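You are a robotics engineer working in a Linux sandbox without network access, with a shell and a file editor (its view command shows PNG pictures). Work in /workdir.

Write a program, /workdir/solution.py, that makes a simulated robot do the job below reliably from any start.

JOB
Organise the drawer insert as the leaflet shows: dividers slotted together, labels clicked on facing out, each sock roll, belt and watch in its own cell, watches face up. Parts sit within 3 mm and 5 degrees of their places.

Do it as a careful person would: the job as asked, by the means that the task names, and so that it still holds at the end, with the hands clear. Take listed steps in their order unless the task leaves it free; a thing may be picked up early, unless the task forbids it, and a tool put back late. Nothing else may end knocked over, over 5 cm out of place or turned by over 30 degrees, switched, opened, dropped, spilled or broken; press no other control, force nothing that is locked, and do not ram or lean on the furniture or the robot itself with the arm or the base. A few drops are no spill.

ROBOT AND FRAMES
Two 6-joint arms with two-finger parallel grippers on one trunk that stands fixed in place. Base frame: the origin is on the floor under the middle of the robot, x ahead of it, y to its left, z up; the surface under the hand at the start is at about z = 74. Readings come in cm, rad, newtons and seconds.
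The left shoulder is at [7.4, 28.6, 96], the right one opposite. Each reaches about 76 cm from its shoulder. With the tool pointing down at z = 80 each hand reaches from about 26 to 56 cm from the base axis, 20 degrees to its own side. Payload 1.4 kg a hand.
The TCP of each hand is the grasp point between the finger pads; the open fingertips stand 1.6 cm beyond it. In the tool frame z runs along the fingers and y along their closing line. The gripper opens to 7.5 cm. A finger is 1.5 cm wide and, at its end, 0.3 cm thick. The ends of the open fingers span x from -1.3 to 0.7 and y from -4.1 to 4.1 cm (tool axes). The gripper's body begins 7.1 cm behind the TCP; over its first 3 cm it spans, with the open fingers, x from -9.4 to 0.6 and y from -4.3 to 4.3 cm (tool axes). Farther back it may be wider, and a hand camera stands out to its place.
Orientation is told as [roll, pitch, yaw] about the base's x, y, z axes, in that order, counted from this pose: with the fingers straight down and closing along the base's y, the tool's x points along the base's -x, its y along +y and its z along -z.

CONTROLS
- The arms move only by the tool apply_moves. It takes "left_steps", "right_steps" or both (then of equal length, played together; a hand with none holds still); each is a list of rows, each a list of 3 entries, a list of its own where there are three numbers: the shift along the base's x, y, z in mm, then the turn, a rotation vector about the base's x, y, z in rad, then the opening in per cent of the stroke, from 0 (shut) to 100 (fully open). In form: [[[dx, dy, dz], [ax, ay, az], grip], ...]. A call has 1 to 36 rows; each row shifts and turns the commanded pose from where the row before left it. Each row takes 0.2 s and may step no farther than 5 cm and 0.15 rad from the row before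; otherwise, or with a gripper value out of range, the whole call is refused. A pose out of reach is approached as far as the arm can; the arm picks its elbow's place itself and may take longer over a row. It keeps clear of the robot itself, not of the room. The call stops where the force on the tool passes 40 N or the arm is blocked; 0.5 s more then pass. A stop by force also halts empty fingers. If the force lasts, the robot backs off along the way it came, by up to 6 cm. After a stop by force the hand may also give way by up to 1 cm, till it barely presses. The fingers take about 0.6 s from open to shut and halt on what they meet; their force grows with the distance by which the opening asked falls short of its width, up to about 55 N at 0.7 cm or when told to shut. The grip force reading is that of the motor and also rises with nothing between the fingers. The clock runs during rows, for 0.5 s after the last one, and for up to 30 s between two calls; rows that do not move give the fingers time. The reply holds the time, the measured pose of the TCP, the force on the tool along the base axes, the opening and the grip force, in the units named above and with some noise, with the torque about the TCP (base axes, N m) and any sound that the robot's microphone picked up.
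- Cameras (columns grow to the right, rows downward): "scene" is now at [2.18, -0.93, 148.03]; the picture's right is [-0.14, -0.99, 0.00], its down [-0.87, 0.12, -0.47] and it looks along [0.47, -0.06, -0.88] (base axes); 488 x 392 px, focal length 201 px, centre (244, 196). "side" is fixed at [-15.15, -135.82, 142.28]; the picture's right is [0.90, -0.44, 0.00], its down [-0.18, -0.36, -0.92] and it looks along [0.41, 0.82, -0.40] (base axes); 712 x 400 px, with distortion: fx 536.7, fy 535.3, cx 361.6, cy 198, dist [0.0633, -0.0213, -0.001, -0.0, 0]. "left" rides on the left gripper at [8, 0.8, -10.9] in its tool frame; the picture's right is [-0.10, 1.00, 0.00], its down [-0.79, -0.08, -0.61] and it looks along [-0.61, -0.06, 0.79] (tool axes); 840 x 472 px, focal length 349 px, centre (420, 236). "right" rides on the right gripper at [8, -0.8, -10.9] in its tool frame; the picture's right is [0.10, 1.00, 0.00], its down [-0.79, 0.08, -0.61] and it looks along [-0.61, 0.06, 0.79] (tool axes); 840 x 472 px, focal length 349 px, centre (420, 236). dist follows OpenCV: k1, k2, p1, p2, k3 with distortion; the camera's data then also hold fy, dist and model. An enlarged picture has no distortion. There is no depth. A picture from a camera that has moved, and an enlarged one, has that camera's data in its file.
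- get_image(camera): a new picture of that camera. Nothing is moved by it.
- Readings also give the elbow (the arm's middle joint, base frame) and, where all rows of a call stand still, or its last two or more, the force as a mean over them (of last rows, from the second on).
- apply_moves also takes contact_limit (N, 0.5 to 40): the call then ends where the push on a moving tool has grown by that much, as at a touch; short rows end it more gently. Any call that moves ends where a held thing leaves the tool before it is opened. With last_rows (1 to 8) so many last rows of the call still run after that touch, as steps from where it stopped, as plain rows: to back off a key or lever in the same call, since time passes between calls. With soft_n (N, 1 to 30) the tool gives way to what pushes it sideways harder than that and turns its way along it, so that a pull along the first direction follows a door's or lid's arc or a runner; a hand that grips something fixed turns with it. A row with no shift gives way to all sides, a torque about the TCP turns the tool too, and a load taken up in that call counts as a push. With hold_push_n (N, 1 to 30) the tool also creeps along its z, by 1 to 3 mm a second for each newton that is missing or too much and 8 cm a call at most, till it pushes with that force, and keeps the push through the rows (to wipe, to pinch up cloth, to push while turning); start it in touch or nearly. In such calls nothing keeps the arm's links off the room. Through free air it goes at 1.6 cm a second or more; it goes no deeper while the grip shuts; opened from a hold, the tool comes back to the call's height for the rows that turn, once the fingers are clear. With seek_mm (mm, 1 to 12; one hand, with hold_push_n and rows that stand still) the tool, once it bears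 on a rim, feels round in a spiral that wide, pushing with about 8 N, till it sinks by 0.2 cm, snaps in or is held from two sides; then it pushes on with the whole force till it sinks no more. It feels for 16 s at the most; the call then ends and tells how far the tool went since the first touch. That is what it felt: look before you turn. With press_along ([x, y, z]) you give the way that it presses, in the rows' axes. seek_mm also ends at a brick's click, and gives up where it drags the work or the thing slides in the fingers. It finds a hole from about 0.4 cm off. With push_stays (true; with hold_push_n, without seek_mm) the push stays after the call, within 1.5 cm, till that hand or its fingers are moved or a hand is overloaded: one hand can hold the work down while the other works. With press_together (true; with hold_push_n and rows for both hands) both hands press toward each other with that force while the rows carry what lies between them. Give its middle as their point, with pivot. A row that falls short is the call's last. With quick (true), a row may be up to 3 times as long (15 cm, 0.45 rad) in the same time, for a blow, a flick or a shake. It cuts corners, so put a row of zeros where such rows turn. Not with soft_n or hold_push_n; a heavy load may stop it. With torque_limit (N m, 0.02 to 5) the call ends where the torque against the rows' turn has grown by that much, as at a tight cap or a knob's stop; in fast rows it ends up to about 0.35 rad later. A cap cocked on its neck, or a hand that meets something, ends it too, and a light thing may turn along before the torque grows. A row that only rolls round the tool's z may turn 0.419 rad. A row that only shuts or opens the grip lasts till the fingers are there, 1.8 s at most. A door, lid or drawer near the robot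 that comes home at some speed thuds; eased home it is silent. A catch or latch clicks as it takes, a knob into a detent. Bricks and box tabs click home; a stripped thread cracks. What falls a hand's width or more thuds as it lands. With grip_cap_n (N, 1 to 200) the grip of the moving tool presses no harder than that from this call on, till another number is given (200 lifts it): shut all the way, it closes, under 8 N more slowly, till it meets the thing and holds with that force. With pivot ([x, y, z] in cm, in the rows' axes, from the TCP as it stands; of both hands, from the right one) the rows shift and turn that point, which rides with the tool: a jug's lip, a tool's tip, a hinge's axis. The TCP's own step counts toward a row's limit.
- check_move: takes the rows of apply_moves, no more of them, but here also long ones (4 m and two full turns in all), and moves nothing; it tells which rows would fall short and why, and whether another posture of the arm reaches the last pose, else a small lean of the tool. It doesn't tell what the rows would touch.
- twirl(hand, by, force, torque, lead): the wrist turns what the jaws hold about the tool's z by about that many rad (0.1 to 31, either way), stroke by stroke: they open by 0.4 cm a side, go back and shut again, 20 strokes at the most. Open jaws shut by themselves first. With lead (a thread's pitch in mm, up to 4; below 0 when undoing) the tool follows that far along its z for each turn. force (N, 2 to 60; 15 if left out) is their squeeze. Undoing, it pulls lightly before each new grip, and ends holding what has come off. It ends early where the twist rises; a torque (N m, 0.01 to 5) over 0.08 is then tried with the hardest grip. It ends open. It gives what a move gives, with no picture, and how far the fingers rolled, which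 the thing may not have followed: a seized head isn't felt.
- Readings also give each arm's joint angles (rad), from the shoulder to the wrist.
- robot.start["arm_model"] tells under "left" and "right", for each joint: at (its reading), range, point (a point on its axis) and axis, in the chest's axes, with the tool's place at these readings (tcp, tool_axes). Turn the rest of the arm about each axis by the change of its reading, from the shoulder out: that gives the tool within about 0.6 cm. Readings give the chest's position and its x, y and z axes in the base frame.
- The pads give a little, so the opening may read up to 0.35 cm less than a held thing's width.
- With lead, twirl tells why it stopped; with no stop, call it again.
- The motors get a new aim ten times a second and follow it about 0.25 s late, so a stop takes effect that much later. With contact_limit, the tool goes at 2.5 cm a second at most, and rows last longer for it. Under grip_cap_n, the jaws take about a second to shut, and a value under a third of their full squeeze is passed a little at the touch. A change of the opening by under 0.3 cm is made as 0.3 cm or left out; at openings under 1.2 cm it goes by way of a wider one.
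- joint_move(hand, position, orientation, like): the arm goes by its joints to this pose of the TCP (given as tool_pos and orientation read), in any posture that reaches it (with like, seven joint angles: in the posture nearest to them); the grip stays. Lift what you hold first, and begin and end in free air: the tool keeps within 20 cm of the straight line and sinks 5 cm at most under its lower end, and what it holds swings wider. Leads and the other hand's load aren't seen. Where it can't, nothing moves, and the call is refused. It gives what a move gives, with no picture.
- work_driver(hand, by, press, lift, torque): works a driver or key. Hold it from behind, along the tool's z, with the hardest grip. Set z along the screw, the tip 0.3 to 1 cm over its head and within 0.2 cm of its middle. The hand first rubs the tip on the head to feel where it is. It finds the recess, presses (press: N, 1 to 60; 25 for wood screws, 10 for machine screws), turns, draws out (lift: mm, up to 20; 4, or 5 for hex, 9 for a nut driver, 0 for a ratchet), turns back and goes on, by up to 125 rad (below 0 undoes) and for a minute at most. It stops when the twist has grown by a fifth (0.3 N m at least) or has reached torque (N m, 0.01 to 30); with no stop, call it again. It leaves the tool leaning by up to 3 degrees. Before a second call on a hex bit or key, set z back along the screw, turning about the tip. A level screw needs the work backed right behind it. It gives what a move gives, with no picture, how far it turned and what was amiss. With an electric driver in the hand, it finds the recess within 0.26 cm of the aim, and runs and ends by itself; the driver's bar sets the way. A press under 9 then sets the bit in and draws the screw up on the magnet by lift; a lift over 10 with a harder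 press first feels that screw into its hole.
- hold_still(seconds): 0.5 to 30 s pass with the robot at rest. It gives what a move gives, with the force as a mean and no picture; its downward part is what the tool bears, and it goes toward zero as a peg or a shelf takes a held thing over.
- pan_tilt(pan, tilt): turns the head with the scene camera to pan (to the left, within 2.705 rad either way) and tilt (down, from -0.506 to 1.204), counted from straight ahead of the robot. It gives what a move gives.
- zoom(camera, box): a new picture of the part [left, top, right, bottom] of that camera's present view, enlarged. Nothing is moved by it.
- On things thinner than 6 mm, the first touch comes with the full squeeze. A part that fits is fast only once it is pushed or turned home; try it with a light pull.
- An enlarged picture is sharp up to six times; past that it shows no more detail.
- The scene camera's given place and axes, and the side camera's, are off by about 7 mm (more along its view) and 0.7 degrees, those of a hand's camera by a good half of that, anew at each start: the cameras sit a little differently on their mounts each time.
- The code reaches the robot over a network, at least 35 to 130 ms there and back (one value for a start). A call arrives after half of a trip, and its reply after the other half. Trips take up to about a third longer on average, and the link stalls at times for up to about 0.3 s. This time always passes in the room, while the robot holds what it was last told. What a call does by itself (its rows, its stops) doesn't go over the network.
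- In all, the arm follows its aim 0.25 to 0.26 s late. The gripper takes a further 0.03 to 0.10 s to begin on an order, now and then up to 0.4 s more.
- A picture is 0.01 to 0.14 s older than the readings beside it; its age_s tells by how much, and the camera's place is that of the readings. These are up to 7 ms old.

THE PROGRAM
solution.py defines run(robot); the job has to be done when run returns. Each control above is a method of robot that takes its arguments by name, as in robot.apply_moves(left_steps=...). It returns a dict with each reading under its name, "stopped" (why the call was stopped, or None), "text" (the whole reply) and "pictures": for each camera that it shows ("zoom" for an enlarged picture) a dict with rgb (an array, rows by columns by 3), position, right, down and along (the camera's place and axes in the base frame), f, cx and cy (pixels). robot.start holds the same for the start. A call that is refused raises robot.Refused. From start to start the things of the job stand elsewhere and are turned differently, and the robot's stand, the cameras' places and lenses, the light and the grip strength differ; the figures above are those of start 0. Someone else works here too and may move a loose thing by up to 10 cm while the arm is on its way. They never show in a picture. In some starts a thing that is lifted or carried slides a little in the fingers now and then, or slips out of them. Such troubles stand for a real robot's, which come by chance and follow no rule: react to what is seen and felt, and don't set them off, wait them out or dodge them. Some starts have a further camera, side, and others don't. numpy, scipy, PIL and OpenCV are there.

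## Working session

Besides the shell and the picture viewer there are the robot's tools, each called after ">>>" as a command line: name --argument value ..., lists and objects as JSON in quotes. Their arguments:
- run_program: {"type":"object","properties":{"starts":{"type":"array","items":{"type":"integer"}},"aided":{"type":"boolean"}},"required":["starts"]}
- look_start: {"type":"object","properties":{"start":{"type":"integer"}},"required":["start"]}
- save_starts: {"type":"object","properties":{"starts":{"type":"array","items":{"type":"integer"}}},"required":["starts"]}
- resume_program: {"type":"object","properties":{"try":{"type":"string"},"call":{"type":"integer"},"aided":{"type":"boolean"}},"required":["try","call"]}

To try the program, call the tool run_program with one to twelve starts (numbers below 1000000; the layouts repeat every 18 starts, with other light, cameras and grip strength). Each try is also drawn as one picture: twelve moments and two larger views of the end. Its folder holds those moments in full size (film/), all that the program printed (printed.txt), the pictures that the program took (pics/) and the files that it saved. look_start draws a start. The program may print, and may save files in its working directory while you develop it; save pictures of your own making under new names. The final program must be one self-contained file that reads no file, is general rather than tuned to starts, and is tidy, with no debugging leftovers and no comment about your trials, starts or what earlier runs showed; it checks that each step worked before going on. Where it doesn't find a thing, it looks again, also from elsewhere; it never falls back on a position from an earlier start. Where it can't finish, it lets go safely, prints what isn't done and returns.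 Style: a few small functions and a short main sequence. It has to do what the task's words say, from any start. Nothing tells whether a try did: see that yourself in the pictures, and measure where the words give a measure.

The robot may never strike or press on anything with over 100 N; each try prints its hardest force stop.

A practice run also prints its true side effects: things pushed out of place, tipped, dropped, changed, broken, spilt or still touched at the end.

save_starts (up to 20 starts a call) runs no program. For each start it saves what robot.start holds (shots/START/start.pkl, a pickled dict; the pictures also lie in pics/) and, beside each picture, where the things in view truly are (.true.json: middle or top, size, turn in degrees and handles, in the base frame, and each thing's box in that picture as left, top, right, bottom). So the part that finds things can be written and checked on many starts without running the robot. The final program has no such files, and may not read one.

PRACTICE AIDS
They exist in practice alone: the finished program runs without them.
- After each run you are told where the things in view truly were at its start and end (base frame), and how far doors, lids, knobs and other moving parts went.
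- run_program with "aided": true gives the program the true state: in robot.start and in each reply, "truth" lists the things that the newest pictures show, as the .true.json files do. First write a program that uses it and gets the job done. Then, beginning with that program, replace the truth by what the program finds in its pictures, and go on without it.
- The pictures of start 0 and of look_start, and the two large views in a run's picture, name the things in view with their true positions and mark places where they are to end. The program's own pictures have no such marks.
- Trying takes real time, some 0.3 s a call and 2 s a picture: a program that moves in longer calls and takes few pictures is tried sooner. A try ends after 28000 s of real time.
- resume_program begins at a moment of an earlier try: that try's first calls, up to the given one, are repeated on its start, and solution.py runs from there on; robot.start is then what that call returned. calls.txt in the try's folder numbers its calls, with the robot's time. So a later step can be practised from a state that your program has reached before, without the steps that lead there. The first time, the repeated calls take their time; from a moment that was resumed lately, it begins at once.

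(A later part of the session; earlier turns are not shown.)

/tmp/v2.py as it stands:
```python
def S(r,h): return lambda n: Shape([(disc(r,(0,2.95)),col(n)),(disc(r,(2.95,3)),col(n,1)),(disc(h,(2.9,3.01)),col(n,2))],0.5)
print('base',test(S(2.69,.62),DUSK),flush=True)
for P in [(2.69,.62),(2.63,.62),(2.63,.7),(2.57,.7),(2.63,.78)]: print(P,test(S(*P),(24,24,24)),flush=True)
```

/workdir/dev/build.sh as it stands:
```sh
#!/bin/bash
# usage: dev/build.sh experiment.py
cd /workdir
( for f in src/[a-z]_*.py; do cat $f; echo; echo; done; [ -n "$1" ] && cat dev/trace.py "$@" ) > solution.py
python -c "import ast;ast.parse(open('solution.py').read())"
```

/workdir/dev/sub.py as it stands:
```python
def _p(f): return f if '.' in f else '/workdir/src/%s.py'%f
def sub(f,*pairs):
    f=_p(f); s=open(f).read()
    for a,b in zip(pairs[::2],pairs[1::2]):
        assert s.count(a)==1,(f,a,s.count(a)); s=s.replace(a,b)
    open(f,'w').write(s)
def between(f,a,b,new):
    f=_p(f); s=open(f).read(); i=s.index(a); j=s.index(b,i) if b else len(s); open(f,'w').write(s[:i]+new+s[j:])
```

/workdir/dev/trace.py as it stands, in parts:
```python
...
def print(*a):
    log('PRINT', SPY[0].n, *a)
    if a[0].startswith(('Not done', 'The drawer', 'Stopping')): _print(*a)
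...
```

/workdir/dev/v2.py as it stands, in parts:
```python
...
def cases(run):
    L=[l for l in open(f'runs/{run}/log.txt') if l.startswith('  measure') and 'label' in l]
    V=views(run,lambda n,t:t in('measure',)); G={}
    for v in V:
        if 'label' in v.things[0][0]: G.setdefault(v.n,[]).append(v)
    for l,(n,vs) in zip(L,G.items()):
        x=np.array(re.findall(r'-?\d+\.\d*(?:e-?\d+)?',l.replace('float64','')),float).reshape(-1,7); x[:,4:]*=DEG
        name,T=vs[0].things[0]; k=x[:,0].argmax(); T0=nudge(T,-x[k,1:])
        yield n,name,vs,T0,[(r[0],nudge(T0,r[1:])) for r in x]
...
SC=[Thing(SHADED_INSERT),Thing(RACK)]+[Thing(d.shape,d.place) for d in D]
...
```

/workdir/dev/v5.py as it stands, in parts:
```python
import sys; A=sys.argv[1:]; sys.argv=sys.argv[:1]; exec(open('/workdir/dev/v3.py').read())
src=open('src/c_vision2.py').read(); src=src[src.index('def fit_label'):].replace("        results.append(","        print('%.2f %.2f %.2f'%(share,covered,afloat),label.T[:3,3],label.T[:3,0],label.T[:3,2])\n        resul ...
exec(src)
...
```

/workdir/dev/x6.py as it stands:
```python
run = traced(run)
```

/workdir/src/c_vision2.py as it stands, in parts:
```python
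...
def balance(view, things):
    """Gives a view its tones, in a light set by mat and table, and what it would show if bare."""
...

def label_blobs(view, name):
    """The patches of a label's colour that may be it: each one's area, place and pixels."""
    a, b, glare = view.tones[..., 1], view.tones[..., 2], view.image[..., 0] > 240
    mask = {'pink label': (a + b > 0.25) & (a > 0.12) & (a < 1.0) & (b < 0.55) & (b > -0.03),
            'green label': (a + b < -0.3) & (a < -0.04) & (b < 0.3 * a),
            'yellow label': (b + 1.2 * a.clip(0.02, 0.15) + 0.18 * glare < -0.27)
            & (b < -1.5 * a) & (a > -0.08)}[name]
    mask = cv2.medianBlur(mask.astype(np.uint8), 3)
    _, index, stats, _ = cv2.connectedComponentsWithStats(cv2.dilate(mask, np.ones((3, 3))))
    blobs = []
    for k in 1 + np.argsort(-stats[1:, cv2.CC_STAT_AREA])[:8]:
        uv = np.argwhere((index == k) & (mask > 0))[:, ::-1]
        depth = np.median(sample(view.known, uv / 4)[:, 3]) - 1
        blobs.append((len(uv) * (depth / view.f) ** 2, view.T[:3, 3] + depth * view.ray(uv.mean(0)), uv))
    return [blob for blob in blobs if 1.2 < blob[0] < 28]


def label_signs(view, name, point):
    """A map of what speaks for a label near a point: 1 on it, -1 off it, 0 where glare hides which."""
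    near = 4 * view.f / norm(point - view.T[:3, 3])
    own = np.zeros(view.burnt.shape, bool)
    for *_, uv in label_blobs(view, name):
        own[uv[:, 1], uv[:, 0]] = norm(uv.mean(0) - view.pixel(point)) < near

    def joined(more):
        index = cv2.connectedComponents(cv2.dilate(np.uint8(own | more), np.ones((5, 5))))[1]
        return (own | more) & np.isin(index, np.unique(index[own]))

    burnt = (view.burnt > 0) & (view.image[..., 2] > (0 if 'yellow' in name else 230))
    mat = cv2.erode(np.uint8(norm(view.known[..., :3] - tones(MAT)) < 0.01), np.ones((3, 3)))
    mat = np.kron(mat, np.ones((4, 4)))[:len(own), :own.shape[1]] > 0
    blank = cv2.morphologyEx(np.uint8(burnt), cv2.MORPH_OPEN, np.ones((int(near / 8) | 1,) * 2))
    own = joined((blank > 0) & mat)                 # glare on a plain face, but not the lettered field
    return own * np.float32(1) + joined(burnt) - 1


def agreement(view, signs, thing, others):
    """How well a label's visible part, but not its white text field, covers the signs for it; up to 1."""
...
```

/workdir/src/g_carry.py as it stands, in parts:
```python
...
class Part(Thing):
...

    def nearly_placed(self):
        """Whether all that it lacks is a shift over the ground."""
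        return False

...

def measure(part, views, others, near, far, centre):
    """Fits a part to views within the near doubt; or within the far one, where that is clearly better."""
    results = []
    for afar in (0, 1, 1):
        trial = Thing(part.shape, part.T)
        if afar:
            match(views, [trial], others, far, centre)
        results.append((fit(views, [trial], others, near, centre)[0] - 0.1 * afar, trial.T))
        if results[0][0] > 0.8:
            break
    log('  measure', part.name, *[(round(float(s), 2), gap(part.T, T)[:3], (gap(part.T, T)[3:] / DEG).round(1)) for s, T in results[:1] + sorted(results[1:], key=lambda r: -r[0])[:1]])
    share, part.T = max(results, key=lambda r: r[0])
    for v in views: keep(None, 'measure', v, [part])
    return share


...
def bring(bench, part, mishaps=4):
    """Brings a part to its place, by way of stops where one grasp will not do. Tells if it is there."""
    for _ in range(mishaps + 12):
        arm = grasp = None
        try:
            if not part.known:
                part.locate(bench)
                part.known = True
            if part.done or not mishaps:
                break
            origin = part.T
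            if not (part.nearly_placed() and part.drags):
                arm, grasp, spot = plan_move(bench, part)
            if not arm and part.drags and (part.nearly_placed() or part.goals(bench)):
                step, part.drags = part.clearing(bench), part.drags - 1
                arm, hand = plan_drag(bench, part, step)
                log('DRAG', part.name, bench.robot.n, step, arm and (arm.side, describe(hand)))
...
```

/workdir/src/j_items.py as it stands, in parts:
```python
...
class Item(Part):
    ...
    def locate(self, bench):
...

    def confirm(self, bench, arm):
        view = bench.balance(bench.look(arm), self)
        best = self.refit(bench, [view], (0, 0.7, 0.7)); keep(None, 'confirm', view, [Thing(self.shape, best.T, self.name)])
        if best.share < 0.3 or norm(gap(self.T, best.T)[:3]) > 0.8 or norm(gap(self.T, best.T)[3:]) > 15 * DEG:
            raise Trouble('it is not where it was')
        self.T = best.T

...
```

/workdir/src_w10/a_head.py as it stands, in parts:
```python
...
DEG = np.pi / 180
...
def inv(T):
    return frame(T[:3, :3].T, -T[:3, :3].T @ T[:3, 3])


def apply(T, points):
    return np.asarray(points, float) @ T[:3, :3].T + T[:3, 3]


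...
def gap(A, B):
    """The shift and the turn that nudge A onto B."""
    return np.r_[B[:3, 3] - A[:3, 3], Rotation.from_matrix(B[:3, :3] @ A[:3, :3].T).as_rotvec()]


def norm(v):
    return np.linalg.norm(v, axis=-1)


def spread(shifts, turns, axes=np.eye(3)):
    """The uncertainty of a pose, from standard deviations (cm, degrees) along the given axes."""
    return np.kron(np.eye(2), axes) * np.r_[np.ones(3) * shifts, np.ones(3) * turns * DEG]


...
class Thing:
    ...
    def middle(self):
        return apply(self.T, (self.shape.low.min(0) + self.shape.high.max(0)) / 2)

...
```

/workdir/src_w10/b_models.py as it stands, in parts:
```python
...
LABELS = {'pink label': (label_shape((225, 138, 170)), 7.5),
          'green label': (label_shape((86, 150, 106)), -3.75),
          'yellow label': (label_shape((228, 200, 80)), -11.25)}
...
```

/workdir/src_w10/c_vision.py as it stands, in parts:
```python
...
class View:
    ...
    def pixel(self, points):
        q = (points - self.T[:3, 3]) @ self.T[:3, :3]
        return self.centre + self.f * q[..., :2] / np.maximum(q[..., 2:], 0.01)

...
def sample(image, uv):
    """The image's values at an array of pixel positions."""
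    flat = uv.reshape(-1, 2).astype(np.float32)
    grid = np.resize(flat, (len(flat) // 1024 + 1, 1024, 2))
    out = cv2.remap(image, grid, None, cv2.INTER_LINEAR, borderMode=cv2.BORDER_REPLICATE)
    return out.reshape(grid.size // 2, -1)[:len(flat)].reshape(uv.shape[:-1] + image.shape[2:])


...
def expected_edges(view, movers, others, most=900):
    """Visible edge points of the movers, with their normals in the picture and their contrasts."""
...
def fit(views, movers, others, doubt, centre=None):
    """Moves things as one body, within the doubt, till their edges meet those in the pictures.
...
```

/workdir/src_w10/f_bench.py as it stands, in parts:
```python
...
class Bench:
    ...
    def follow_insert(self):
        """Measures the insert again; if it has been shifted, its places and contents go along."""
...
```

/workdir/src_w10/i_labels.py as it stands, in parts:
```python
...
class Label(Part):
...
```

```bash
cd /workdir && cat > /tmp/e.py <<'EOF'
exec(open('/workdir/dev/sub.py').read())
sub('c_vision2',"def label_blobs(view, name):","def label_blobs(view, name, distance=None):",
"depth = np.median(sample(view.known, uv / 4)[:, 3]) - 1","depth = distance or np.median(sample(view.known, uv / 4)[:, 3]) - 1",
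"for *_, uv in label_blobs(view, name):","for *_, uv in label_blobs(view, name, apply(inv(view.T), point)[2]):")
sub('g_carry',
"""def measure(part, views, others, near, far, centre):
    \"\"\"Fits a part to views within the near doubt; or within the far one, where that is clearly better.\"\"\"
    results = []
""","""def measure(part, views, others, near, far, centre):
    \"\"\"Fits a part to views within the near doubt; or within the far one, where that is clearly better.\"\"\"
    results, bonus = [], part.colour_test(views, others)
""",
"""        results.append((fit(views, [trial], others, near, centre)[0] - 0.1 * afar, trial.T))
""","""        share = fit(views, [trial], others, near, centre)[0]
        results.append((share + bonus(trial) - 0.1 * afar, trial.T))
""",
"""    def nearly_placed(self):
""","""    def colour_test(self, views, others):
        \"\"\"A function that tells how much its colour in these views speaks for a trial of it.\"\"\"
        return lambda trial: 0.0

    def nearly_placed(self):
""",
"""            if not part.known:
                part.locate(bench)
""","""            if not part.known:
                bench.follow_insert()
                part.locate(bench)
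""")
sub('i_labels',"""    def confirm(self, bench, arm):
""","""    def colour_test(self, views, others):
        seen = [(view, label_signs(balance(view, others), self.name, self.middle())) for view in views]
        seen = [entry for entry in seen if entry[1].max() > 0]
        return lambda trial: sum(max(0, agreement(*entry, trial, others)) - 0.75 for entry in seen) / 2

    def confirm(self, bench, arm):
""")
EOF
python /tmp/e.py; cat > dev/v6.py <<'EOF'
__name__='x'; exec(open('/workdir/dev/v2.py').read())
def keep(*a): pass
for run in sorted(sum((glob.glob('runs/'+a+'*') for a in sys.argv[1:]),[])):
    run=run[5:]; out=[]; sc=[]
    for n,name,vs,T0,res in cases(run):
        L=Label(name,LABELS[name][0],np.eye(4),T0); H=vs[0].cover[2].T; ax=H[:3,:3]
        s=measure(L,vs,SC,spread([.12,.04,.12],[.6,3,.6],ax),spread([.5,.02,.5],[.1,12,.1],ax),H[:3,3]); sc.append(s)
        x=gap(max(res,key=lambda r:r[0])[1],L.T)
        if norm(x[:3])>.15 or norm(x[3:])>4*DEG or s<.4: out.append('%d%s %.2f d%.2f/%.0f from0 %.2f/%.0f'%(n,name[0],s,norm(x[:3]),norm(x[3:])/DEG,norm(gap(T0,L.T)[:3]),norm(gap(T0,L.T)[3:])/DEG))
    print(run[9:],len(sc),'%.2f'%np.median(sc or [0]),'; '.join(out),flush=True)
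EOF
(timeout 550 python dev/v6.py 031_start8 > /tmp/a.txt &  timeout 550 python dev/v6.py 031_start9; wait; cat /tmp/a.txt)
```

```text
90 8 0.49 347p 0.24 d0.01/0 from0 0.12/1; 422g -0.06 d0.01/0 from0 0.08/1; 539y -0.08 d0.04/1 from0 0.25/2
91 4 0.66 389g -0.04 d0.00/0 from0 0.13/2
92 6 0.72 383g -0.01 d0.01/0 from0 0.09/1; 428y -0.01 d0.09/3 from0 0.23/1
93 18 0.26 320p 0.34 d0.00/0 from0 0.03/1; 365g 0.93 d0.86/39 from0 0.38/2; 385g 0.08 d1.20/34 from0 1.04/29; 410g -0.20 d0.61/26 from0 0.15/5; 477g -0.26 d0.05/1 from0 0.34/6; 496g -0.25 d0.01/0 from0 0.15/4; 520g -0.28 d0.00/0 from0 0.12/3; 526g -0.37 d1.31/2 from0 1.24/10; 582g 0.24 d0.36/5 from0 0.57/7; 608g 0.27 d0.02/0 from0 0.12/4; 627g 0.39 d0.10/5 from0 0.07/3; 648g 0.29 d0.08/5 from0 0.09/5; 673g 0.34 d0.13/7 from0 0.19/6; 743g 0.91 d0.55/35 from0 0.29/33; 792g -0.23 d0.03/1 from0 0.14/1; 838y 0.08 d0.00/0 from0 0.04/1
94 7 0.25 288p 0.21 d0.00/0 from0 0.08/2; 355g 0.06 d0.01/0 from0 0.05/2; 400y 0.24 d0.01/0 from0 0.23/1; 506y 0.25 d0.01/0 from0 0.16/1
95 8 0.51 347g 0.40 d0.01/1 from0 0.15/1; 418g 0.30 d0.00/0 from0 0.05/1; 482y 0.28 d0.05/1 from0 0.05/1; 560y 0.15 d0.02/1 from0 0.26/1
84 9 0.68 510g 0.30 d0.01/0 from0 0.07/0; 565y 0.35 d0.01/0 from0 0.12/1
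85 7 0.78 405g -0.05 d0.00/0 from0 0.17/5; 450y 0.23 d0.02/0 from0 0.04/3
86 6 0.52 324p 0.38 d0.00/0 from0 0.10/1; 438g 0.24 d0.01/0 from0 0.06/1; 480y 0.21 d0.01/1 from0 0.11/2
87 0 0.00 
88 9 0.52 319p 0.12 d0.00/0 from0 0.20/2; 430g 0.25 d0.00/0 from0 0.14/1; 551y 0.13 d0.02/1 from0 0.12/1
89 9 0.69 312p 0.33 d0.03/0 from0 0.09/1; 484g 0.17 d0.00/0 from0 0.07/2
```

```bash
cd /workdir && cat > dev/v7.py <<'EOF'
__name__='x'; exec(open('/workdir/dev/v2.py').read())
def keep(*a): pass
def log(*a): print(*a)
ims=[]
for n,name,vs,T0,res in cases(sys.argv[1]):
    if str(n) not in sys.argv[2:]: continue
    for _ in range(3):
        L=Label(name,LABELS[name][0],np.eye(4),T0); H=vs[0].cover[2].T; ax=H[:3,:3]
        s=measure(L,vs,SC,spread([.12,.04,.12],[.6,3,.6],ax),spread([.5,.02,.5],[.1,12,.1],ax),H[:3,3])
    for v in vs:
        p=L.middle(); s=label_signs(v,name,p); c=v.pixel(p); sc=130/(v.f*3.5/norm(p-v.T[:3,3])); M=np.array([[sc,0,130-sc*c[0]],[0,sc,100-sc*c[1]]])
        a,b=[cv2.warpAffine(x.clip(0,255).astype(np.uint8),M,(260,200)) for x in (v.image,np.dstack([s*120+128]*3))]
        for u in v.pixel(expected_edges(v,[L],SC,400)[0])@M[:,:2].T+M[:,2]: cv2.circle(a,tuple(int(x) for x in np.round(u*16)),11,(255,0,0),-1,cv2.LINE_AA,4)
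        ims.append(np.vstack([a,b]))
cv2.imwrite('dev/t.png',np.hstack(ims)[...,::-1])
EOF
python dev/v7.py 031_start93 743
```

```text
  measure green label (0.52, array([-0.06,  0.07,  0.35]), array([ 5.1, -0.6, -0.1])) (0.84, array([-0.03, -0.14,  0.83]), array([-13.5,   1.5,   0.1]))
  measure green label (0.52, array([-0.06,  0.07,  0.35]), array([ 5.1, -0.6, -0.1])) (0.84, array([-0.03, -0.14,  0.82]), array([-13.5,   1.5,   0.1]))
  measure green label (0.52, array([-0.06,  0.07,  0.35]), array([ 5.1, -0.6, -0.1])) (0.82, array([-0.03, -0.13,  0.82]), array([-13.5,   1.4,   0.1]))
```

View /workdir/dev/t.png

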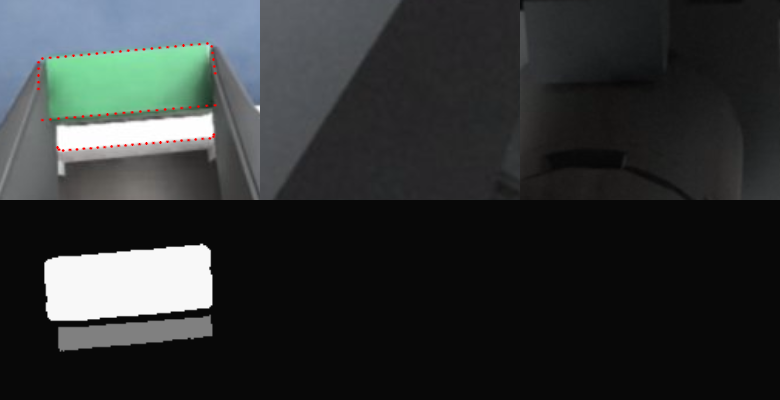

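```bash
cd /workdir && cat > /tmp/e.py <<'EOF'
exec(open('/workdir/dev/sub.py').read())
sub('i_labels',"""        return lambda trial: sum(max(0, agreement(*entry, trial, others)) - 0.75 for entry in seen) / 2
""","""        return lambda trial: (sum(max(0, agreement(*entry, trial, others)) - 0.75 for entry in seen) / 2
                              - 0.1 * norm(gap(self.T, trial.T) * [1, 1, 1, 3, 3, 3]))
""")
EOF
python /tmp/e.py; grep -H "^PRINT.*\(divider\|label\).*\(left the tool\|empty\|not catch\|not found\|not where\|not seated\)" runs/0[23]*/log.txt | sed 's/runs\///; s/\/log.txt//; s/the left arm stopped: //' | cut -c1-120; grep -c "^MOVE.*divider" runs/0[23]*/log.txt | awk -F: '{s+=$2} END {print s}';  grep -c "^MOVE.*label" runs/0[23]*/log.txt | awk -F: '{s+=$2} END {print s}'; dev/build.sh dev/x6.py
```

```text
023_start33:PRINT 286 pink label: it was not found
023_start33:PRINT 304 pink label: it is not where it was
023_start33:PRINT 317 pink label: it is not where it was
023_start33:PRINT 330 pink label: it is not where it was
023_start33:PRINT 476 yellow label: it was not found
023_start33:PRINT 529 yellow label: it was not found
023_start33:PRINT 590 yellow label: it was not found
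023_start33:PRINT 640 yellow label: it was not found
023_start33:PRINT 691 yellow label: it was not found
023_start33:PRINT 701 pink label: it is not where it was
023_start33:PRINT 714 pink label: it is not where it was
023_start33:PRINT 727 pink label: it is not where it was
023_start33:PRINT 740 pink label: it is not where it was
023_start33:PRINT 807 yellow label: it was not found
023_start33:PRINT 857 yellow label: it was not found
023_start33:PRINT 900 yellow label: it was not found
023_start33:PRINT 957 yellow label: it was not found
023_start33:PRINT 1015 yellow label: it was not found
023_start33:PRINT 1024 pink label: it is not where it was
023_start33:PRINT 1206 yellow label: it was not found
023_start33:PRINT 1276 yellow label: it was not found
023_start33:PRINT 1328 yellow label: it was not found
023_start33:PRINT 1386 yellow label: it was not found
023_start33:PRINT 1447 yellow label: it was not found
026_start36:PRINT 523 yellow label: it was not found
026_start41:PRINT 368 green label: it was not found
026_start41:PRINT 400 green label: it was not found
026_start41:PRINT 439 green label: it was not found
026_start41:PRINT 473 green label: it was not found
026_start41:PRINT 507 green label: it was not found
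026_start41:PRINT 682 green label: it was not found
026_start41:PRINT 722 green label: it was not found
026_start41:PRINT 757 green label: it was not found
026_start41:PRINT 792 green label: it was not found
026_start41:PRINT 832 green label: it was not found
026_start53:PRINT 211 back long divider: it was not found
026_start53:PRINT 217 back long divider: it was not found
026_start53:PRINT 223 back long divider: it was not found
026_start53:PRINT 229 back long divider: it was not found
026_start53:PRINT 263 front long divider: it was not found
026_start53:PRINT 269 front long divider: it was not found
026_start53:PRINT 275 front long divider: it was not found
026_start53:PRINT 281 front long divider: it was not found
026_start53:PRINT 287 back long divider: it was not found
026_start53:PRINT 293 back long divider: it was not found
026_start53:PRINT 299 back long divider: it was not found
026_start53:PRINT 305 back long divider: it was not found
026_start53:PRINT 311 back long divider: it was not found
026_start53:PRINT 317 front long divider: it was not found
026_start53:PRINT 323 front long divider: it was not found
026_start53:PRINT 329 front long divider: it was not found
026_start53:PRINT 335 front long divider: it was not found
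026_start53:PRINT 341 front long divider: it was not found
027_start37:PRINT 59 back long divider: it is not where it was
027_start47:PRINT 60 back long divider: stopped in row 9 (left hand): the held thing left the tool; the commanded pose i
027_start47:PRINT 125 front long divider: stopped in row 7 (left hand): the held thing left the tool; the commanded pose
027_start51:PRINT 531 left short divider: it is not where it was
027_start51:PRINT 800 left short divider: it is not where it was
027_start51:PRINT 811 left short divider: it was not found
027_start51:PRINT 818 left short divider: it was not found
027_start51:PRINT 825 left short divider: it was not found
027_start51:PRINT 832 left short divider: it was not found
027_start51:PRINT 839 left short divider: it was not found
027_start51:PRINT 846 left short divider: it was not found
029_start56:PRINT 130 front long divider: it is not seated
029_start62:PRINT 132 front long divider: it is not seated
029_start65:PRINT 96 back long divider: it is not seated
327
183
```

>>> run_program --starts '[96,97,98,99,100,101,102,103,105,107,109,111]'

```text
start 96: the program ran to its end; ended at 2424 s after 1071 calls; force stops 0; side effects: none; picture: runs/033_start96/film.png
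truly, at the start (base frame, cm): drawer insert middle [39.9, 1.9, 78.0], turned -90.0 degrees; long divider middle [41.8, 22.4, 76.8], turned 0.0 degrees; long divider middle [41.8, 26.2, 76.8], turned 0.0 degrees; short divider middle [41.8, 30.0, 76.8], turned 0.0 degrees; short divider middle [41.7, 33.8, 76.8], turned 0.0 degrees; short divider middle [41.7, 37.6, 76.8], turned 0.0 degrees; sock roll middle [46.4, -20.1, 77.2], turned -96.0 degrees; sock roll middle [29.0, -28.9, 77.2], turned -90.0 degrees; sock roll middle [44.6, -37.2, 77.2], turned 177.0 degrees; sock roll middle [37.7, -20.1, 77.2], turned -96.0 degrees; sock roll middle [57.0, -29.2, 77.2], turned 92.0 degrees; sock roll middle [37.7, -37.7, 77.2], turned -84.0 degrees; coiled belt middle [51.8, -48.8, 75.5], turned 57.0 degrees; coiled belt middle [28.9, -20.1, 76.3], turned 20.0 degrees; coiled belt middle [37.7, -28.9, 76.3], turned 130.0 degrees; padded watch middle [57.3, -21.2, 77.0], turned -62.0 degrees
truly, at the end (base frame, cm): drawer insert middle [39.8, 2.0, 78.0], turned -90.0 degrees; long divider middle [43.7, 2.1, 77.6], turned -90.0 degrees; long divider middle [35.7, 2.0, 77.6], turned -90.0 degrees; short divider middle [39.8, -5.4, 77.6], turned 0.0 degrees; short divider middle [39.7, 2.0, 77.6], turned 0.0 degrees; short divider middle [39.7, 9.6, 77.6], turned 0.0 degrees; sock roll middle [47.6, 13.3, 78.0], turned -89.0 degrees; sock roll middle [39.8, 13.2, 78.0], turned -90.0 degrees; sock roll middle [31.9, 13.2, 78.0], turned -89.0 degrees; sock roll middle [47.8, 5.8, 78.0], turned -90.0 degrees; sock roll middle [39.9, 5.9, 78.0], turned 91.0 degrees; sock roll middle [31.6, 5.6, 78.0], turned 90.0 degrees; coiled belt middle [47.9, -1.6, 77.1], turned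 42.0 degrees; coiled belt middle [39.7, -1.7, 77.1], turned 125.0 degrees; coiled belt middle [31.9, -1.8, 77.1], turned -140.0 degrees; padded watch middle [47.8, -9.3, 77.8], turned -89.0 degrees
The drawer insert is organised.

start 97: the program ran to its end; ended at 2522 s after 1157 calls; force stops 0; side effects: none; picture: runs/033_start97/film.png
truly, at the start (base frame, cm): drawer insert middle [45.5, -4.0, 78.0], turned -90.0 degrees; long divider middle [47.5, 16.5, 76.8], turned 0.0 degrees; long divider middle [47.5, 20.3, 76.8], turned 0.0 degrees; short divider middle [47.5, 24.1, 76.8], turned 0.0 degrees; short divider middle [47.5, 27.9, 76.8], turned 0.0 degrees; short divider middle [47.5, 31.7, 76.8], turned 0.0 degrees; sock roll middle [51.9, -26.0, 77.2], turned -96.0 degrees; sock roll middle [31.8, -39.0, 77.2], turned -148.0 degrees; sock roll middle [51.9, -43.6, 77.2], turned -84.0 degrees; sock roll middle [43.2, -26.0, 77.2], turned -96.0 degrees; sock roll middle [60.6, -34.8, 77.2], turned -90.0 degrees; sock roll middle [42.3, -45.5, 77.2], turned 7.0 degrees; coiled belt middle [62.1, -46.1, 76.3], turned -130.0 degrees; coiled belt middle [32.0, -29.2, 76.3], turned 178.0 degrees; coiled belt middle [43.2, -34.8, 76.3], turned 130.0 degrees; padded watch middle [60.6, -26.0, 77.0], turned -90.0 degrees
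truly, at the end (base frame, cm): drawer insert middle [45.5, -3.8, 78.0], turned -90.0 degrees; long divider middle [49.5, -3.8, 77.6], turned -90.0 degrees; long divider middle [41.5, -3.8, 77.6], turned -90.0 degrees; short divider middle [45.5, -11.3, 77.6], turned 0.0 degrees; short divider middle [45.5, -3.8, 77.6], turned 0.0 degrees; short divider middle [45.5, 3.7, 77.6], turned 0.0 degrees; sock roll middle [53.4, 7.3, 78.0], turned -91.0 degrees; sock roll middle [45.4, 7.3, 78.0], turned -91.0 degrees; sock roll middle [37.4, 7.4, 78.0], turned 90.0 degrees; sock roll middle [53.5, -0.2, 78.0], turned -90.0 degrees; sock roll middle [45.6, -0.1, 78.0], turned -89.0 degrees; sock roll middle [37.5, -0.2, 78.0], turned 90.0 degrees; coiled belt middle [53.3, -7.8, 77.1], turned -70.0 degrees; coiled belt middle [45.4, -7.8, 77.1], turned 11.0 degrees; coiled belt middle [37.7, -7.4, 77.1], turned 101.0 degrees; padded watch middle [53.4, -15.1, 77.8], turned -90.0 degrees
The drawer insert is organised.

start 98: the program ran to its end; ended at 2622 s after 1145 calls; force stops 0; side effects: none; picture: runs/033_start98/film.png
truly, at the start (base frame, cm): drawer insert middle [35.5, 6.0, 78.0], turned -90.0 degrees; long divider middle [37.5, 26.5, 76.8], turned 0.0 degrees; long divider middle [37.5, 30.3, 76.8], turned 0.0 degrees; short divider middle [37.5, 34.1, 76.8], turned 0.0 degrees; short divider middle [37.5, 37.9, 76.8], turned 0.0 degrees; short divider middle [37.5, 41.7, 76.8], turned 0.0 degrees; sock roll middle [41.9, -16.0, 77.2], turned -96.0 degrees; sock roll middle [24.6, -26.9, 77.2], turned 15.0 degrees; sock roll middle [41.9, -33.6, 77.2], turned -84.0 degrees; sock roll middle [33.2, -16.0, 77.2], turned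 -96.0 degrees; sock roll middle [51.5, -29.4, 77.2], turned 112.0 degrees; sock roll middle [28.9, -37.3, 77.2], turned -101.0 degrees; coiled belt middle [47.1, -43.5, 75.5], turned 95.0 degrees; coiled belt middle [24.5, -16.0, 76.3], turned 20.0 degrees; coiled belt middle [33.2, -24.8, 76.3], turned 130.0 degrees; padded watch middle [50.9, -13.7, 77.0], turned -173.0 degrees
truly, at the end (base frame, cm): drawer insert middle [35.5, 6.1, 78.0], turned -90.0 degrees; long divider middle [39.5, 6.1, 77.6], turned -90.0 degrees; long divider middle [31.5, 6.1, 77.6], turned -90.0 degrees; short divider middle [35.5, -1.5, 77.6], turned 0.0 degrees; short divider middle [35.5, 6.0, 77.6], turned 0.0 degrees; short divider middle [35.6, 13.5, 77.6], turned 0.0 degrees; sock roll middle [43.3, 17.4, 78.0], turned -90.0 degrees; sock roll middle [35.6, 17.3, 78.0], turned 89.0 degrees; sock roll middle [27.6, 17.4, 78.0], turned 89.0 degrees; sock roll middle [43.4, 9.9, 78.0], turned -91.0 degrees; sock roll middle [35.5, 9.6, 78.0], turned -91.0 degrees; sock roll middle [27.5, 9.9, 78.0], turned 90.0 degrees; coiled belt middle [43.6, 2.4, 77.1], turned 96.0 degrees; coiled belt middle [35.5, 2.3, 77.1], turned 140.0 degrees; coiled belt middle [27.4, 2.3, 77.1], turned -125.0 degrees; padded watch middle [43.5, -5.1, 77.8], turned -90.0 degrees
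The drawer insert is organised.

start 99: the program ran to its end; ended at 2366 s after 1083 calls; force stops 0; side effects: none; picture: runs/033_start99/film.png
truly, at the start (base frame, cm): drawer insert middle [40.5, 6.0, 78.0], turned -90.0 degrees; long divider middle [42.5, 26.5, 76.8], turned 0.0 degrees; long divider middle [42.5, 30.3, 76.8], turned 0.0 degrees; short divider middle [42.5, 34.1, 76.8], turned 0.0 degrees; short divider middle [42.5, 37.9, 76.8], turned 0.0 degrees; short divider middle [42.5, 41.7, 76.8], turned 0.0 degrees; sock roll middle [46.9, -16.0, 77.2], turned -96.0 degrees; sock roll middle [29.5, -24.8, 77.2], turned -90.0 degrees; sock roll middle [46.9, -33.6, 77.2], turned -84.0 degrees; sock roll middle [38.2, -16.0, 77.2], turned -96.0 degrees; sock roll middle [48.2, -41.6, 76.4], turned 169.0 degrees; sock roll middle [39.5, -39.4, 76.9], turned -109.0 degrees; coiled belt middle [58.8, -43.0, 75.5], turned 5.0 degrees; coiled belt middle [31.0, -16.0, 76.3], turned -85.0 degrees; coiled belt middle [38.2, -24.8, 76.3], turned 130.0 degrees; padded watch middle [56.3, -32.4, 77.0], turned 89.0 degrees
truly, at the end (base frame, cm): drawer insert middle [40.5, 6.0, 78.0], turned -90.0 degrees; long divider middle [44.5, 6.0, 77.6], turned -90.0 degrees; long divider middle [36.5, 6.0, 77.6], turned -90.0 degrees; short divider middle [40.5, -1.5, 77.6], turned 0.0 degrees; short divider middle [40.5, 6.0, 77.6], turned 0.0 degrees; short divider middle [40.5, 13.5, 77.6], turned 0.0 degrees; sock roll middle [48.4, 17.3, 78.0], turned -90.0 degrees; sock roll middle [40.5, 17.3, 78.0], turned -90.0 degrees; sock roll middle [32.6, 17.2, 78.0], turned 90.0 degrees; sock roll middle [48.5, 9.8, 78.0], turned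 -91.0 degrees; sock roll middle [40.4, 9.7, 78.0], turned -90.0 degrees; sock roll middle [32.4, 9.6, 78.0], turned 91.0 degrees; coiled belt middle [48.6, 2.4, 77.1], turned 65.0 degrees; coiled belt middle [40.4, 2.0, 77.1], turned -23.0 degrees; coiled belt middle [32.6, 2.3, 77.1], turned 70.0 degrees; padded watch middle [48.6, -5.2, 77.8], turned 89.0 degrees
The drawer insert is organised.

start 100: the program ran to its end; ended at 2236 s after 975 calls; force stops 0; side effects: none; picture: runs/033_start100/film.png
truly, at the start (base frame, cm): drawer insert middle [40.5, 1.0, 78.0], turned -90.0 degrees; long divider middle [42.5, 21.5, 76.8], turned 0.0 degrees; long divider middle [42.5, 25.3, 76.8], turned 0.0 degrees; short divider middle [42.5, 29.1, 76.8], turned 0.0 degrees; short divider middle [42.5, 32.9, 76.8], turned 0.0 degrees; short divider middle [42.5, 36.7, 76.8], turned 0.0 degrees; sock roll middle [46.9, -21.0, 77.2], turned -96.0 degrees; sock roll middle [29.5, -29.8, 77.2], turned -90.0 degrees; sock roll middle [46.9, -38.6, 77.2], turned -84.0 degrees; sock roll middle [38.2, -21.0, 77.2], turned -96.0 degrees; sock roll middle [54.7, -30.8, 77.2], turned -33.0 degrees; sock roll middle [38.2, -38.6, 77.2], turned -84.0 degrees; coiled belt middle [57.2, -41.8, 76.3], turned 132.0 degrees; coiled belt middle [30.5, -20.7, 76.3], turned -7.0 degrees; coiled belt middle [38.2, -29.8, 76.3], turned 130.0 degrees; padded watch middle [55.6, -21.0, 77.0], turned -90.0 degrees
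truly, at the end (base frame, cm): drawer insert middle [40.5, 1.0, 78.0], turned -90.0 degrees; long divider middle [44.5, 1.1, 77.6], turned -90.0 degrees; long divider middle [36.5, 1.1, 77.6], turned -90.0 degrees; short divider middle [40.5, -6.4, 77.6], turned 0.0 degrees; short divider middle [40.5, 1.0, 77.6], turned 0.0 degrees; short divider middle [40.5, 8.5, 77.6], turned 0.0 degrees; sock roll middle [48.6, 12.3, 78.0], turned -88.0 degrees; sock roll middle [40.6, 12.2, 78.0], turned -90.0 degrees; sock roll middle [32.4, 12.3, 78.0], turned 91.0 degrees; sock roll middle [48.4, 4.9, 78.0], turned -89.0 degrees; sock roll middle [40.4, 4.9, 78.0], turned 89.0 degrees; sock roll middle [32.6, 4.8, 78.0], turned 90.0 degrees; coiled belt middle [48.3, -2.6, 77.1], turned -160.0 degrees; coiled belt middle [40.5, -2.7, 77.1], turned 98.0 degrees; coiled belt middle [32.4, -2.6, 77.1], turned -141.0 degrees; padded watch middle [48.4, -10.3, 77.8], turned -90.0 degrees
The drawer insert is organised.

start 101: the program ran to its end; ended at 2623 s after 1118 calls; force stops 0; side effects: none; picture: runs/033_start101/film.png
truly, at the start (base frame, cm): drawer insert middle [45.5, 6.0, 78.0], turned -90.0 degrees; long divider middle [47.5, 26.5, 76.8], turned 0.0 degrees; long divider middle [47.5, 30.3, 76.8], turned 0.0 degrees; short divider middle [47.5, 34.1, 76.8], turned 0.0 degrees; short divider middle [47.5, 37.9, 76.8], turned 0.0 degrees; short divider middle [47.5, 41.7, 76.8], turned 0.0 degrees; sock roll middle [51.9, -16.0, 77.2], turned -96.0 degrees; sock roll middle [34.5, -24.8, 77.2], turned -90.0 degrees; sock roll middle [51.9, -33.6, 77.2], turned -84.0 degrees; sock roll middle [43.2, -16.0, 77.2], turned -96.0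 degrees; sock roll middle [59.5, -31.2, 77.2], turned -106.0 degrees; sock roll middle [43.2, -33.6, 77.2], turned -84.0 degrees; coiled belt middle [61.9, -42.4, 75.5], turned 108.0 degrees; coiled belt middle [34.5, -16.0, 76.3], turned 20.0 degrees; coiled belt middle [43.2, -24.8, 76.3], turned 130.0 degrees; padded watch middle [59.8, -18.8, 77.0], turned 15.0 degrees
truly, at the end (base frame, cm): drawer insert middle [45.5, 6.0, 78.0], turned -90.0 degrees; long divider middle [49.5, 6.1, 77.6], turned -90.0 degrees; long divider middle [41.5, 6.1, 77.6], turned -90.0 degrees; short divider middle [45.5, -1.4, 77.6], turned 0.0 degrees; short divider middle [45.5, 6.0, 77.6], turned 0.0 degrees; short divider middle [45.5, 13.6, 77.6], turned 0.0 degrees; sock roll middle [53.5, 17.3, 78.0], turned 90.0 degrees; sock roll middle [45.3, 17.2, 78.0], turned -90.0 degrees; sock roll middle [37.5, 17.3, 78.0], turned 89.0 degrees; sock roll middle [53.5, 9.8, 78.0], turned -90.0 degrees; sock roll middle [45.5, 9.9, 78.0], turned -89.0 degrees; sock roll middle [37.6, 9.8, 78.0], turned 90.0 degrees; coiled belt middle [53.5, 2.4, 77.1], turned 123.0 degrees; coiled belt middle [45.4, 2.2, 77.1], turned 54.0 degrees; coiled belt middle [37.4, 2.2, 77.1], turned -95.0 degrees; padded watch middle [53.5, -5.2, 77.8], turned 91.0 degrees
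The drawer insert is organised.

start 102: the program ran to its end; ended at 2662 s after 1235 calls; force stops 0; side effects: none; picture: runs/033_start102/film.png
truly, at the start (base frame, cm): drawer insert middle [50.4, -3.5, 78.0], turned -92.0 degrees; long divider middle [53.0, 17.0, 76.8], turned -2.0 degrees; long divider middle [53.1, 20.8, 76.8], turned -2.0 degrees; short divider middle [53.2, 24.6, 76.8], turned -2.0 degrees; short divider middle [53.4, 28.4, 76.8], turned -2.0 degrees; short divider middle [53.5, 32.2, 76.8], turned -2.0 degrees; sock roll middle [56.2, -25.6, 77.2], turned -98.0 degrees; sock roll middle [38.6, -33.9, 77.2], turned -92.0 degrees; sock roll middle [55.7, -43.2, 77.2], turned -86.0 degrees; sock roll middle [47.5, -25.4, 77.2], turned -98.0 degrees; sock roll middle [64.7, -34.7, 77.2], turned -92.0 degrees; sock roll middle [47.0, -43.0, 77.2], turned -86.0 degrees; coiled belt middle [61.1, -52.8, 75.5], turned 11.0 degrees; coiled belt middle [35.9, -25.7, 76.3], turned 85.0 degrees; coiled belt middle [47.3, -34.2, 76.3], turned 128.0 degrees; padded watch middle [64.9, -25.9, 77.0], turned -92.0 degrees
truly, at the end (base frame, cm): drawer insert middle [50.4, -3.4, 78.0], turned -92.0 degrees; long divider middle [54.4, -3.4, 77.6], turned -92.0 degrees; long divider middle [46.4, -3.2, 77.6], turned -92.0 degrees; short divider middle [50.2, -10.8, 77.6], turned -2.0 degrees; short divider middle [50.4, -3.3, 77.6], turned -2.0 degrees; short divider middle [50.7, 4.2, 77.6], turned -2.0 degrees; sock roll middle [58.8, 7.6, 78.0], turned -92.0 degrees; sock roll middle [50.8, 7.8, 78.0], turned -93.0 degrees; sock roll middle [42.9, 8.1, 78.0], turned 88.0 degrees; sock roll middle [58.4, 0.2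, 78.0], turned -93.0 degrees; sock roll middle [50.6, 0.4, 78.0], turned -92.0 degrees; sock roll middle [42.4, 0.6, 78.0], turned 89.0 degrees; coiled belt middle [58.3, -7.5, 77.1], turned 101.0 degrees; coiled belt middle [50.4, -6.9, 77.1], turned 140.0 degrees; coiled belt middle [42.2, -6.9, 77.1], turned -142.0 degrees; padded watch middle [58.0, -14.9, 77.8], turned -92.0 degrees
The drawer insert is organised.

start 103: the program ran to its end; ended at 2375 s after 1080 calls; force stops 0; side effects: none; picture: runs/033_start103/film.png
truly, at the start (base frame, cm): drawer insert middle [45.5, 11.0, 78.0], turned -90.0 degrees; long divider middle [47.5, 31.5, 76.8], turned 0.0 degrees; long divider middle [47.5, 35.3, 76.8], turned 0.0 degrees; short divider middle [47.5, 39.1, 76.8], turned 0.0 degrees; short divider middle [47.5, 42.9, 76.8], turned 0.0 degrees; short divider middle [47.5, 46.7, 76.8], turned 0.0 degrees; sock roll middle [51.9, -11.0, 77.2], turned -96.0 degrees; sock roll middle [34.5, -19.8, 77.2], turned -90.0 degrees; sock roll middle [51.9, -28.6, 77.2], turned -84.0 degrees; sock roll middle [43.2, -11.0, 77.2], turned -96.0 degrees; sock roll middle [60.6, -19.8, 77.2], turned -90.0 degrees; sock roll middle [43.6, -30.3, 77.2], turned -58.0 degrees; coiled belt middle [62.8, -32.3, 76.3], turned -76.0 degrees; coiled belt middle [34.5, -11.0, 76.3], turned 20.0 degrees; coiled belt middle [43.2, -19.8, 76.3], turned 130.0 degrees; padded watch middle [60.6, -11.0, 77.0], turned -90.0 degrees
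truly, at the end (base frame, cm): drawer insert middle [45.5, 11.1, 78.0], turned -90.0 degrees; long divider middle [49.5, 11.1, 77.6], turned -90.0 degrees; long divider middle [41.6, 11.1, 77.6], turned -90.0 degrees; short divider middle [45.5, 3.6, 77.6], turned 0.0 degrees; short divider middle [45.5, 11.1, 77.6], turned 0.0 degrees; short divider middle [45.5, 18.6, 77.6], turned 0.0 degrees; sock roll middle [53.5, 22.3, 78.0], turned -92.0 degrees; sock roll middle [45.6, 22.4, 78.0], turned -91.0 degrees; sock roll middle [37.5, 22.3, 78.0], turned -90.0 degrees; sock roll middle [53.4, 14.9, 78.0], turned -90.0 degrees; sock roll middle [45.6, 14.8, 78.0], turned -91.0 degrees; sock roll middle [37.5, 14.8, 78.0], turned 90.0 degrees; coiled belt middle [53.5, 7.2, 77.1], turned -80.0 degrees; coiled belt middle [45.6, 7.3, 77.1], turned 95.0 degrees; coiled belt middle [37.6, 7.3, 77.1], turned 55.0 degrees; padded watch middle [53.6, -0.1, 77.8], turned -90.0 degrees
The drawer insert is organised.

start 105: the program ran to its end; ended at 2815 s after 1256 calls; force stops 0; side effects: none; picture: runs/033_start105/film.png
truly, at the start (base frame, cm): drawer insert middle [50.5, 6.0, 78.0], turned -90.0 degrees; long divider middle [52.5, 26.5, 76.8], turned 0.0 degrees; long divider middle [52.5, 30.3, 76.8], turned 0.0 degrees; short divider middle [52.5, 34.1, 76.8], turned 0.0 degrees; short divider middle [52.5, 37.9, 76.8], turned 0.0 degrees; short divider middle [52.5, 41.7, 76.8], turned 0.0 degrees; sock roll middle [56.9, -16.0, 77.2], turned -96.0 degrees; sock roll middle [39.5, -24.8, 77.2], turned -90.0 degrees; sock roll middle [56.9, -33.6, 77.2], turned -84.0 degrees; sock roll middle [48.2, -16.0, 77.2], turned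 -96.0 degrees; sock roll middle [64.9, -27.8, 77.2], turned 92.0 degrees; sock roll middle [48.2, -33.6, 77.2], turned -84.0 degrees; coiled belt middle [66.1, -36.9, 76.3], turned -39.0 degrees; coiled belt middle [39.7, -17.6, 76.3], turned -1.0 degrees; coiled belt middle [48.2, -24.8, 76.3], turned 130.0 degrees; padded watch middle [68.4, -10.2, 77.0], turned 119.0 degrees
truly, at the end (base frame, cm): drawer insert middle [50.5, 6.1, 78.0], turned -90.0 degrees; long divider middle [54.5, 6.0, 77.6], turned -90.0 degrees; long divider middle [46.5, 6.1, 77.6], turned -90.0 degrees; short divider middle [50.5, -1.5, 77.6], turned 0.0 degrees; short divider middle [50.5, 6.0, 77.6], turned 0.0 degrees; short divider middle [50.5, 13.6, 77.6], turned 0.0 degrees; sock roll middle [58.4, 17.3, 78.0], turned 90.0 degrees; sock roll middle [50.5, 17.4, 78.0], turned -91.0 degrees; sock roll middle [42.6, 17.3, 78.0], turned -90.0 degrees; sock roll middle [58.4, 9.8, 78.0], turned -91.0 degrees; sock roll middle [50.5, 9.9, 78.0], turned 91.0 degrees; sock roll middle [42.5, 9.8, 78.0], turned 91.0 degrees; coiled belt middle [58.6, 2.3, 77.1], turned 55.0 degrees; coiled belt middle [50.4, 2.1, 77.1], turned -58.0 degrees; coiled belt middle [42.6, 2.4, 77.1], turned 70.0 degrees; padded watch middle [58.6, -5.2, 77.8], turned 92.0 degrees
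The drawer insert is organised.

start 107: the program ran to its end; ended at 2710 s after 1165 calls; force stops 0; side effects: none; picture: runs/033_start107/film.png
truly, at the start (base frame, cm): drawer insert middle [45.5, -4.0, 78.0], turned -90.0 degrees; long divider middle [47.5, 16.5, 76.8], turned 0.0 degrees; long divider middle [47.5, 20.3, 76.8], turned 0.0 degrees; short divider middle [47.5, 24.1, 76.8], turned 0.0 degrees; short divider middle [47.5, 27.9, 76.8], turned 0.0 degrees; short divider middle [47.5, 31.7, 76.8], turned 0.0 degrees; sock roll middle [51.1, -24.6, 77.2], turned 173.0 degrees; sock roll middle [32.4, -37.2, 77.2], turned 23.0 degrees; sock roll middle [51.9, -43.6, 77.2], turned -84.0 degrees; sock roll middle [43.2, -26.0, 77.2], turned -96.0 degrees; sock roll middle [62.2, -30.0, 77.2], turned -38.0 degrees; sock roll middle [43.2, -43.6, 77.2], turned -84.0 degrees; coiled belt middle [61.8, -53.8, 75.5], turned -55.0 degrees; coiled belt middle [34.5, -26.0, 76.3], turned 20.0 degrees; coiled belt middle [43.2, -34.8, 76.3], turned 130.0 degrees; padded watch middle [62.8, -22.1, 77.0], turned 2.0 degrees
truly, at the end (base frame, cm): drawer insert middle [45.5, -4.0, 78.0], turned -90.0 degrees; long divider middle [49.5, -4.0, 77.6], turned -90.0 degrees; long divider middle [41.5, -4.0, 77.6], turned -90.0 degrees; short divider middle [45.5, -11.5, 77.6], turned 0.0 degrees; short divider middle [45.5, -3.9, 77.6], turned 0.0 degrees; short divider middle [45.5, 3.5, 77.6], turned 0.0 degrees; sock roll middle [53.6, 7.3, 78.0], turned 88.0 degrees; sock roll middle [45.6, 7.3, 78.0], turned 89.0 degrees; sock roll middle [37.4, 7.2, 78.0], turned 90.0 degrees; sock roll middle [53.5, -0.4, 78.0], turned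 -90.0 degrees; sock roll middle [45.3, -0.2, 78.0], turned -90.0 degrees; sock roll middle [37.4, -0.3, 78.0], turned 90.0 degrees; coiled belt middle [53.4, -7.7, 77.1], turned -70.0 degrees; coiled belt middle [45.4, -7.6, 77.1], turned 169.0 degrees; coiled belt middle [37.5, -7.9, 77.1], turned -141.0 degrees; padded watch middle [53.4, -15.2, 77.8], turned 90.0 degrees
Not done: pink label

start 109: the program ran to its end; ended at 2297 s after 1076 calls; force stops 0; side effects: none; picture: runs/033_start109/film.png
truly, at the start (base frame, cm): drawer insert middle [45.9, -4.0, 78.0], turned -91.0 degrees; long divider middle [48.2, 16.4, 76.8], turned -1.0 degrees; long divider middle [48.2, 20.2, 76.8], turned -1.0 degrees; short divider middle [48.3, 24.0, 76.8], turned -1.0 degrees; short divider middle [48.4, 27.8, 76.8], turned -1.0 degrees; short divider middle [48.4, 31.6, 76.8], turned -1.0 degrees; sock roll middle [51.9, -26.1, 77.2], turned -97.0 degrees; sock roll middle [34.4, -34.7, 77.2], turned -91.0 degrees; sock roll middle [51.7, -43.7, 77.2], turned -85.0 degrees; sock roll middle [43.2, -26.0, 77.2], turned -97.0 degrees; sock roll middle [60.5, -35.1, 77.2], turned -91.0 degrees; sock roll middle [43.0, -43.6, 77.2], turned -85.0 degrees; coiled belt middle [60.6, -48.8, 76.2], turned 144.0 degrees; coiled belt middle [34.5, -25.9, 76.3], turned 19.0 degrees; coiled belt middle [43.1, -34.8, 76.3], turned 129.0 degrees; padded watch middle [62.1, -25.4, 77.0], turned 55.0 degrees
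truly, at the end (base frame, cm): drawer insert middle [45.9, -4.0, 78.0], turned -91.0 degrees; long divider middle [49.8, -4.1, 77.6], turned -91.0 degrees; long divider middle [41.8, -3.9, 77.6], turned -91.0 degrees; short divider middle [45.7, -11.5, 77.6], turned -1.0 degrees; short divider middle [45.8, -3.9, 77.6], turned -1.0 degrees; short divider middle [46.0, 3.5, 77.6], turned -1.0 degrees; sock roll middle [54.0, 7.0, 78.0], turned -92.0 degrees; sock roll middle [46.0, 7.2, 78.0], turned 88.0 degrees; sock roll middle [37.9, 7.2, 78.0], turned 89.0 degrees; sock roll middle [53.7, -0.5, 78.0], turned -91.0 degrees; sock roll middle [46.0, -0.2, 78.0], turned -91.0 degrees; sock roll middle [37.8, -0.1, 78.0], turned 89.0 degrees; coiled belt middle [53.8, -7.9, 77.1], turned -148.0 degrees; coiled belt middle [45.7, -7.7, 77.1], turned -161.0 degrees; coiled belt middle [37.6, -7.6, 77.1], turned -126.0 degrees; padded watch middle [53.6, -15.5, 77.8], turned 89.0 degrees
The drawer insert is organised.

start 111: the program ran to its end; ended at 2139 s after 932 calls; force stops 0; side effects: none; picture: runs/033_start111/film.png
truly, at the start (base frame, cm): drawer insert middle [40.5, 6.0, 78.0], turned -90.0 degrees; long divider middle [42.5, 26.5, 76.8], turned 0.0 degrees; long divider middle [42.5, 30.3, 76.8], turned 0.0 degrees; short divider middle [42.5, 34.1, 76.8], turned 0.0 degrees; short divider middle [42.5, 37.9, 76.8], turned 0.0 degrees; short divider middle [42.5, 41.7, 76.8], turned 0.0 degrees; sock roll middle [46.9, -16.0, 77.2], turned -96.0 degrees; sock roll middle [29.5, -24.8, 77.2], turned -90.0 degrees; sock roll middle [46.9, -33.6, 77.2], turned -84.0 degrees; sock roll middle [38.2, -16.0, 77.2],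 turned -96.0 degrees; sock roll middle [57.2, -15.0, 77.2], turned 93.0 degrees; sock roll middle [35.3, -32.9, 77.2], turned -136.0 degrees; coiled belt middle [57.2, -30.1, 76.3], turned 128.0 degrees; coiled belt middle [29.5, -16.0, 76.3], turned 20.0 degrees; coiled belt middle [36.9, -24.4, 76.3], turned -96.0 degrees; padded watch middle [55.0, -43.7, 76.2], turned -172.0 degrees
truly, at the end (base frame, cm): drawer insert middle [40.5, 6.0, 78.0], turned -90.0 degrees; long divider middle [44.4, 6.0, 77.6], turned -90.0 degrees; long divider middle [36.5, 6.0, 77.6], turned -90.0 degrees; short divider middle [40.5, -1.5, 77.6], turned 0.0 degrees; short divider middle [40.5, 6.0, 77.6], turned 0.0 degrees; short divider middle [40.5, 13.5, 77.6], turned 0.0 degrees; sock roll middle [48.4, 17.2, 78.0], turned -90.0 degrees; sock roll middle [40.5, 17.3, 78.0], turned -90.0 degrees; sock roll middle [32.4, 17.2, 78.0], turned 90.0 degrees; sock roll middle [48.5, 9.9, 78.0], turned -91.0 degrees; sock roll middle [40.5, 9.7, 78.0], turned 91.0 degrees; sock roll middle [32.5, 9.8, 78.0], turned -89.0 degrees; coiled belt middle [48.4, 2.3, 77.1], turned 128.0 degrees; coiled belt middle [40.5, 2.3, 77.1], turned 96.0 degrees; coiled belt middle [32.4, 2.3, 77.1], turned -156.0 degrees; padded watch middle [48.6, -5.3, 77.8], turned -92.0 degrees
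The drawer insert is organised.
```

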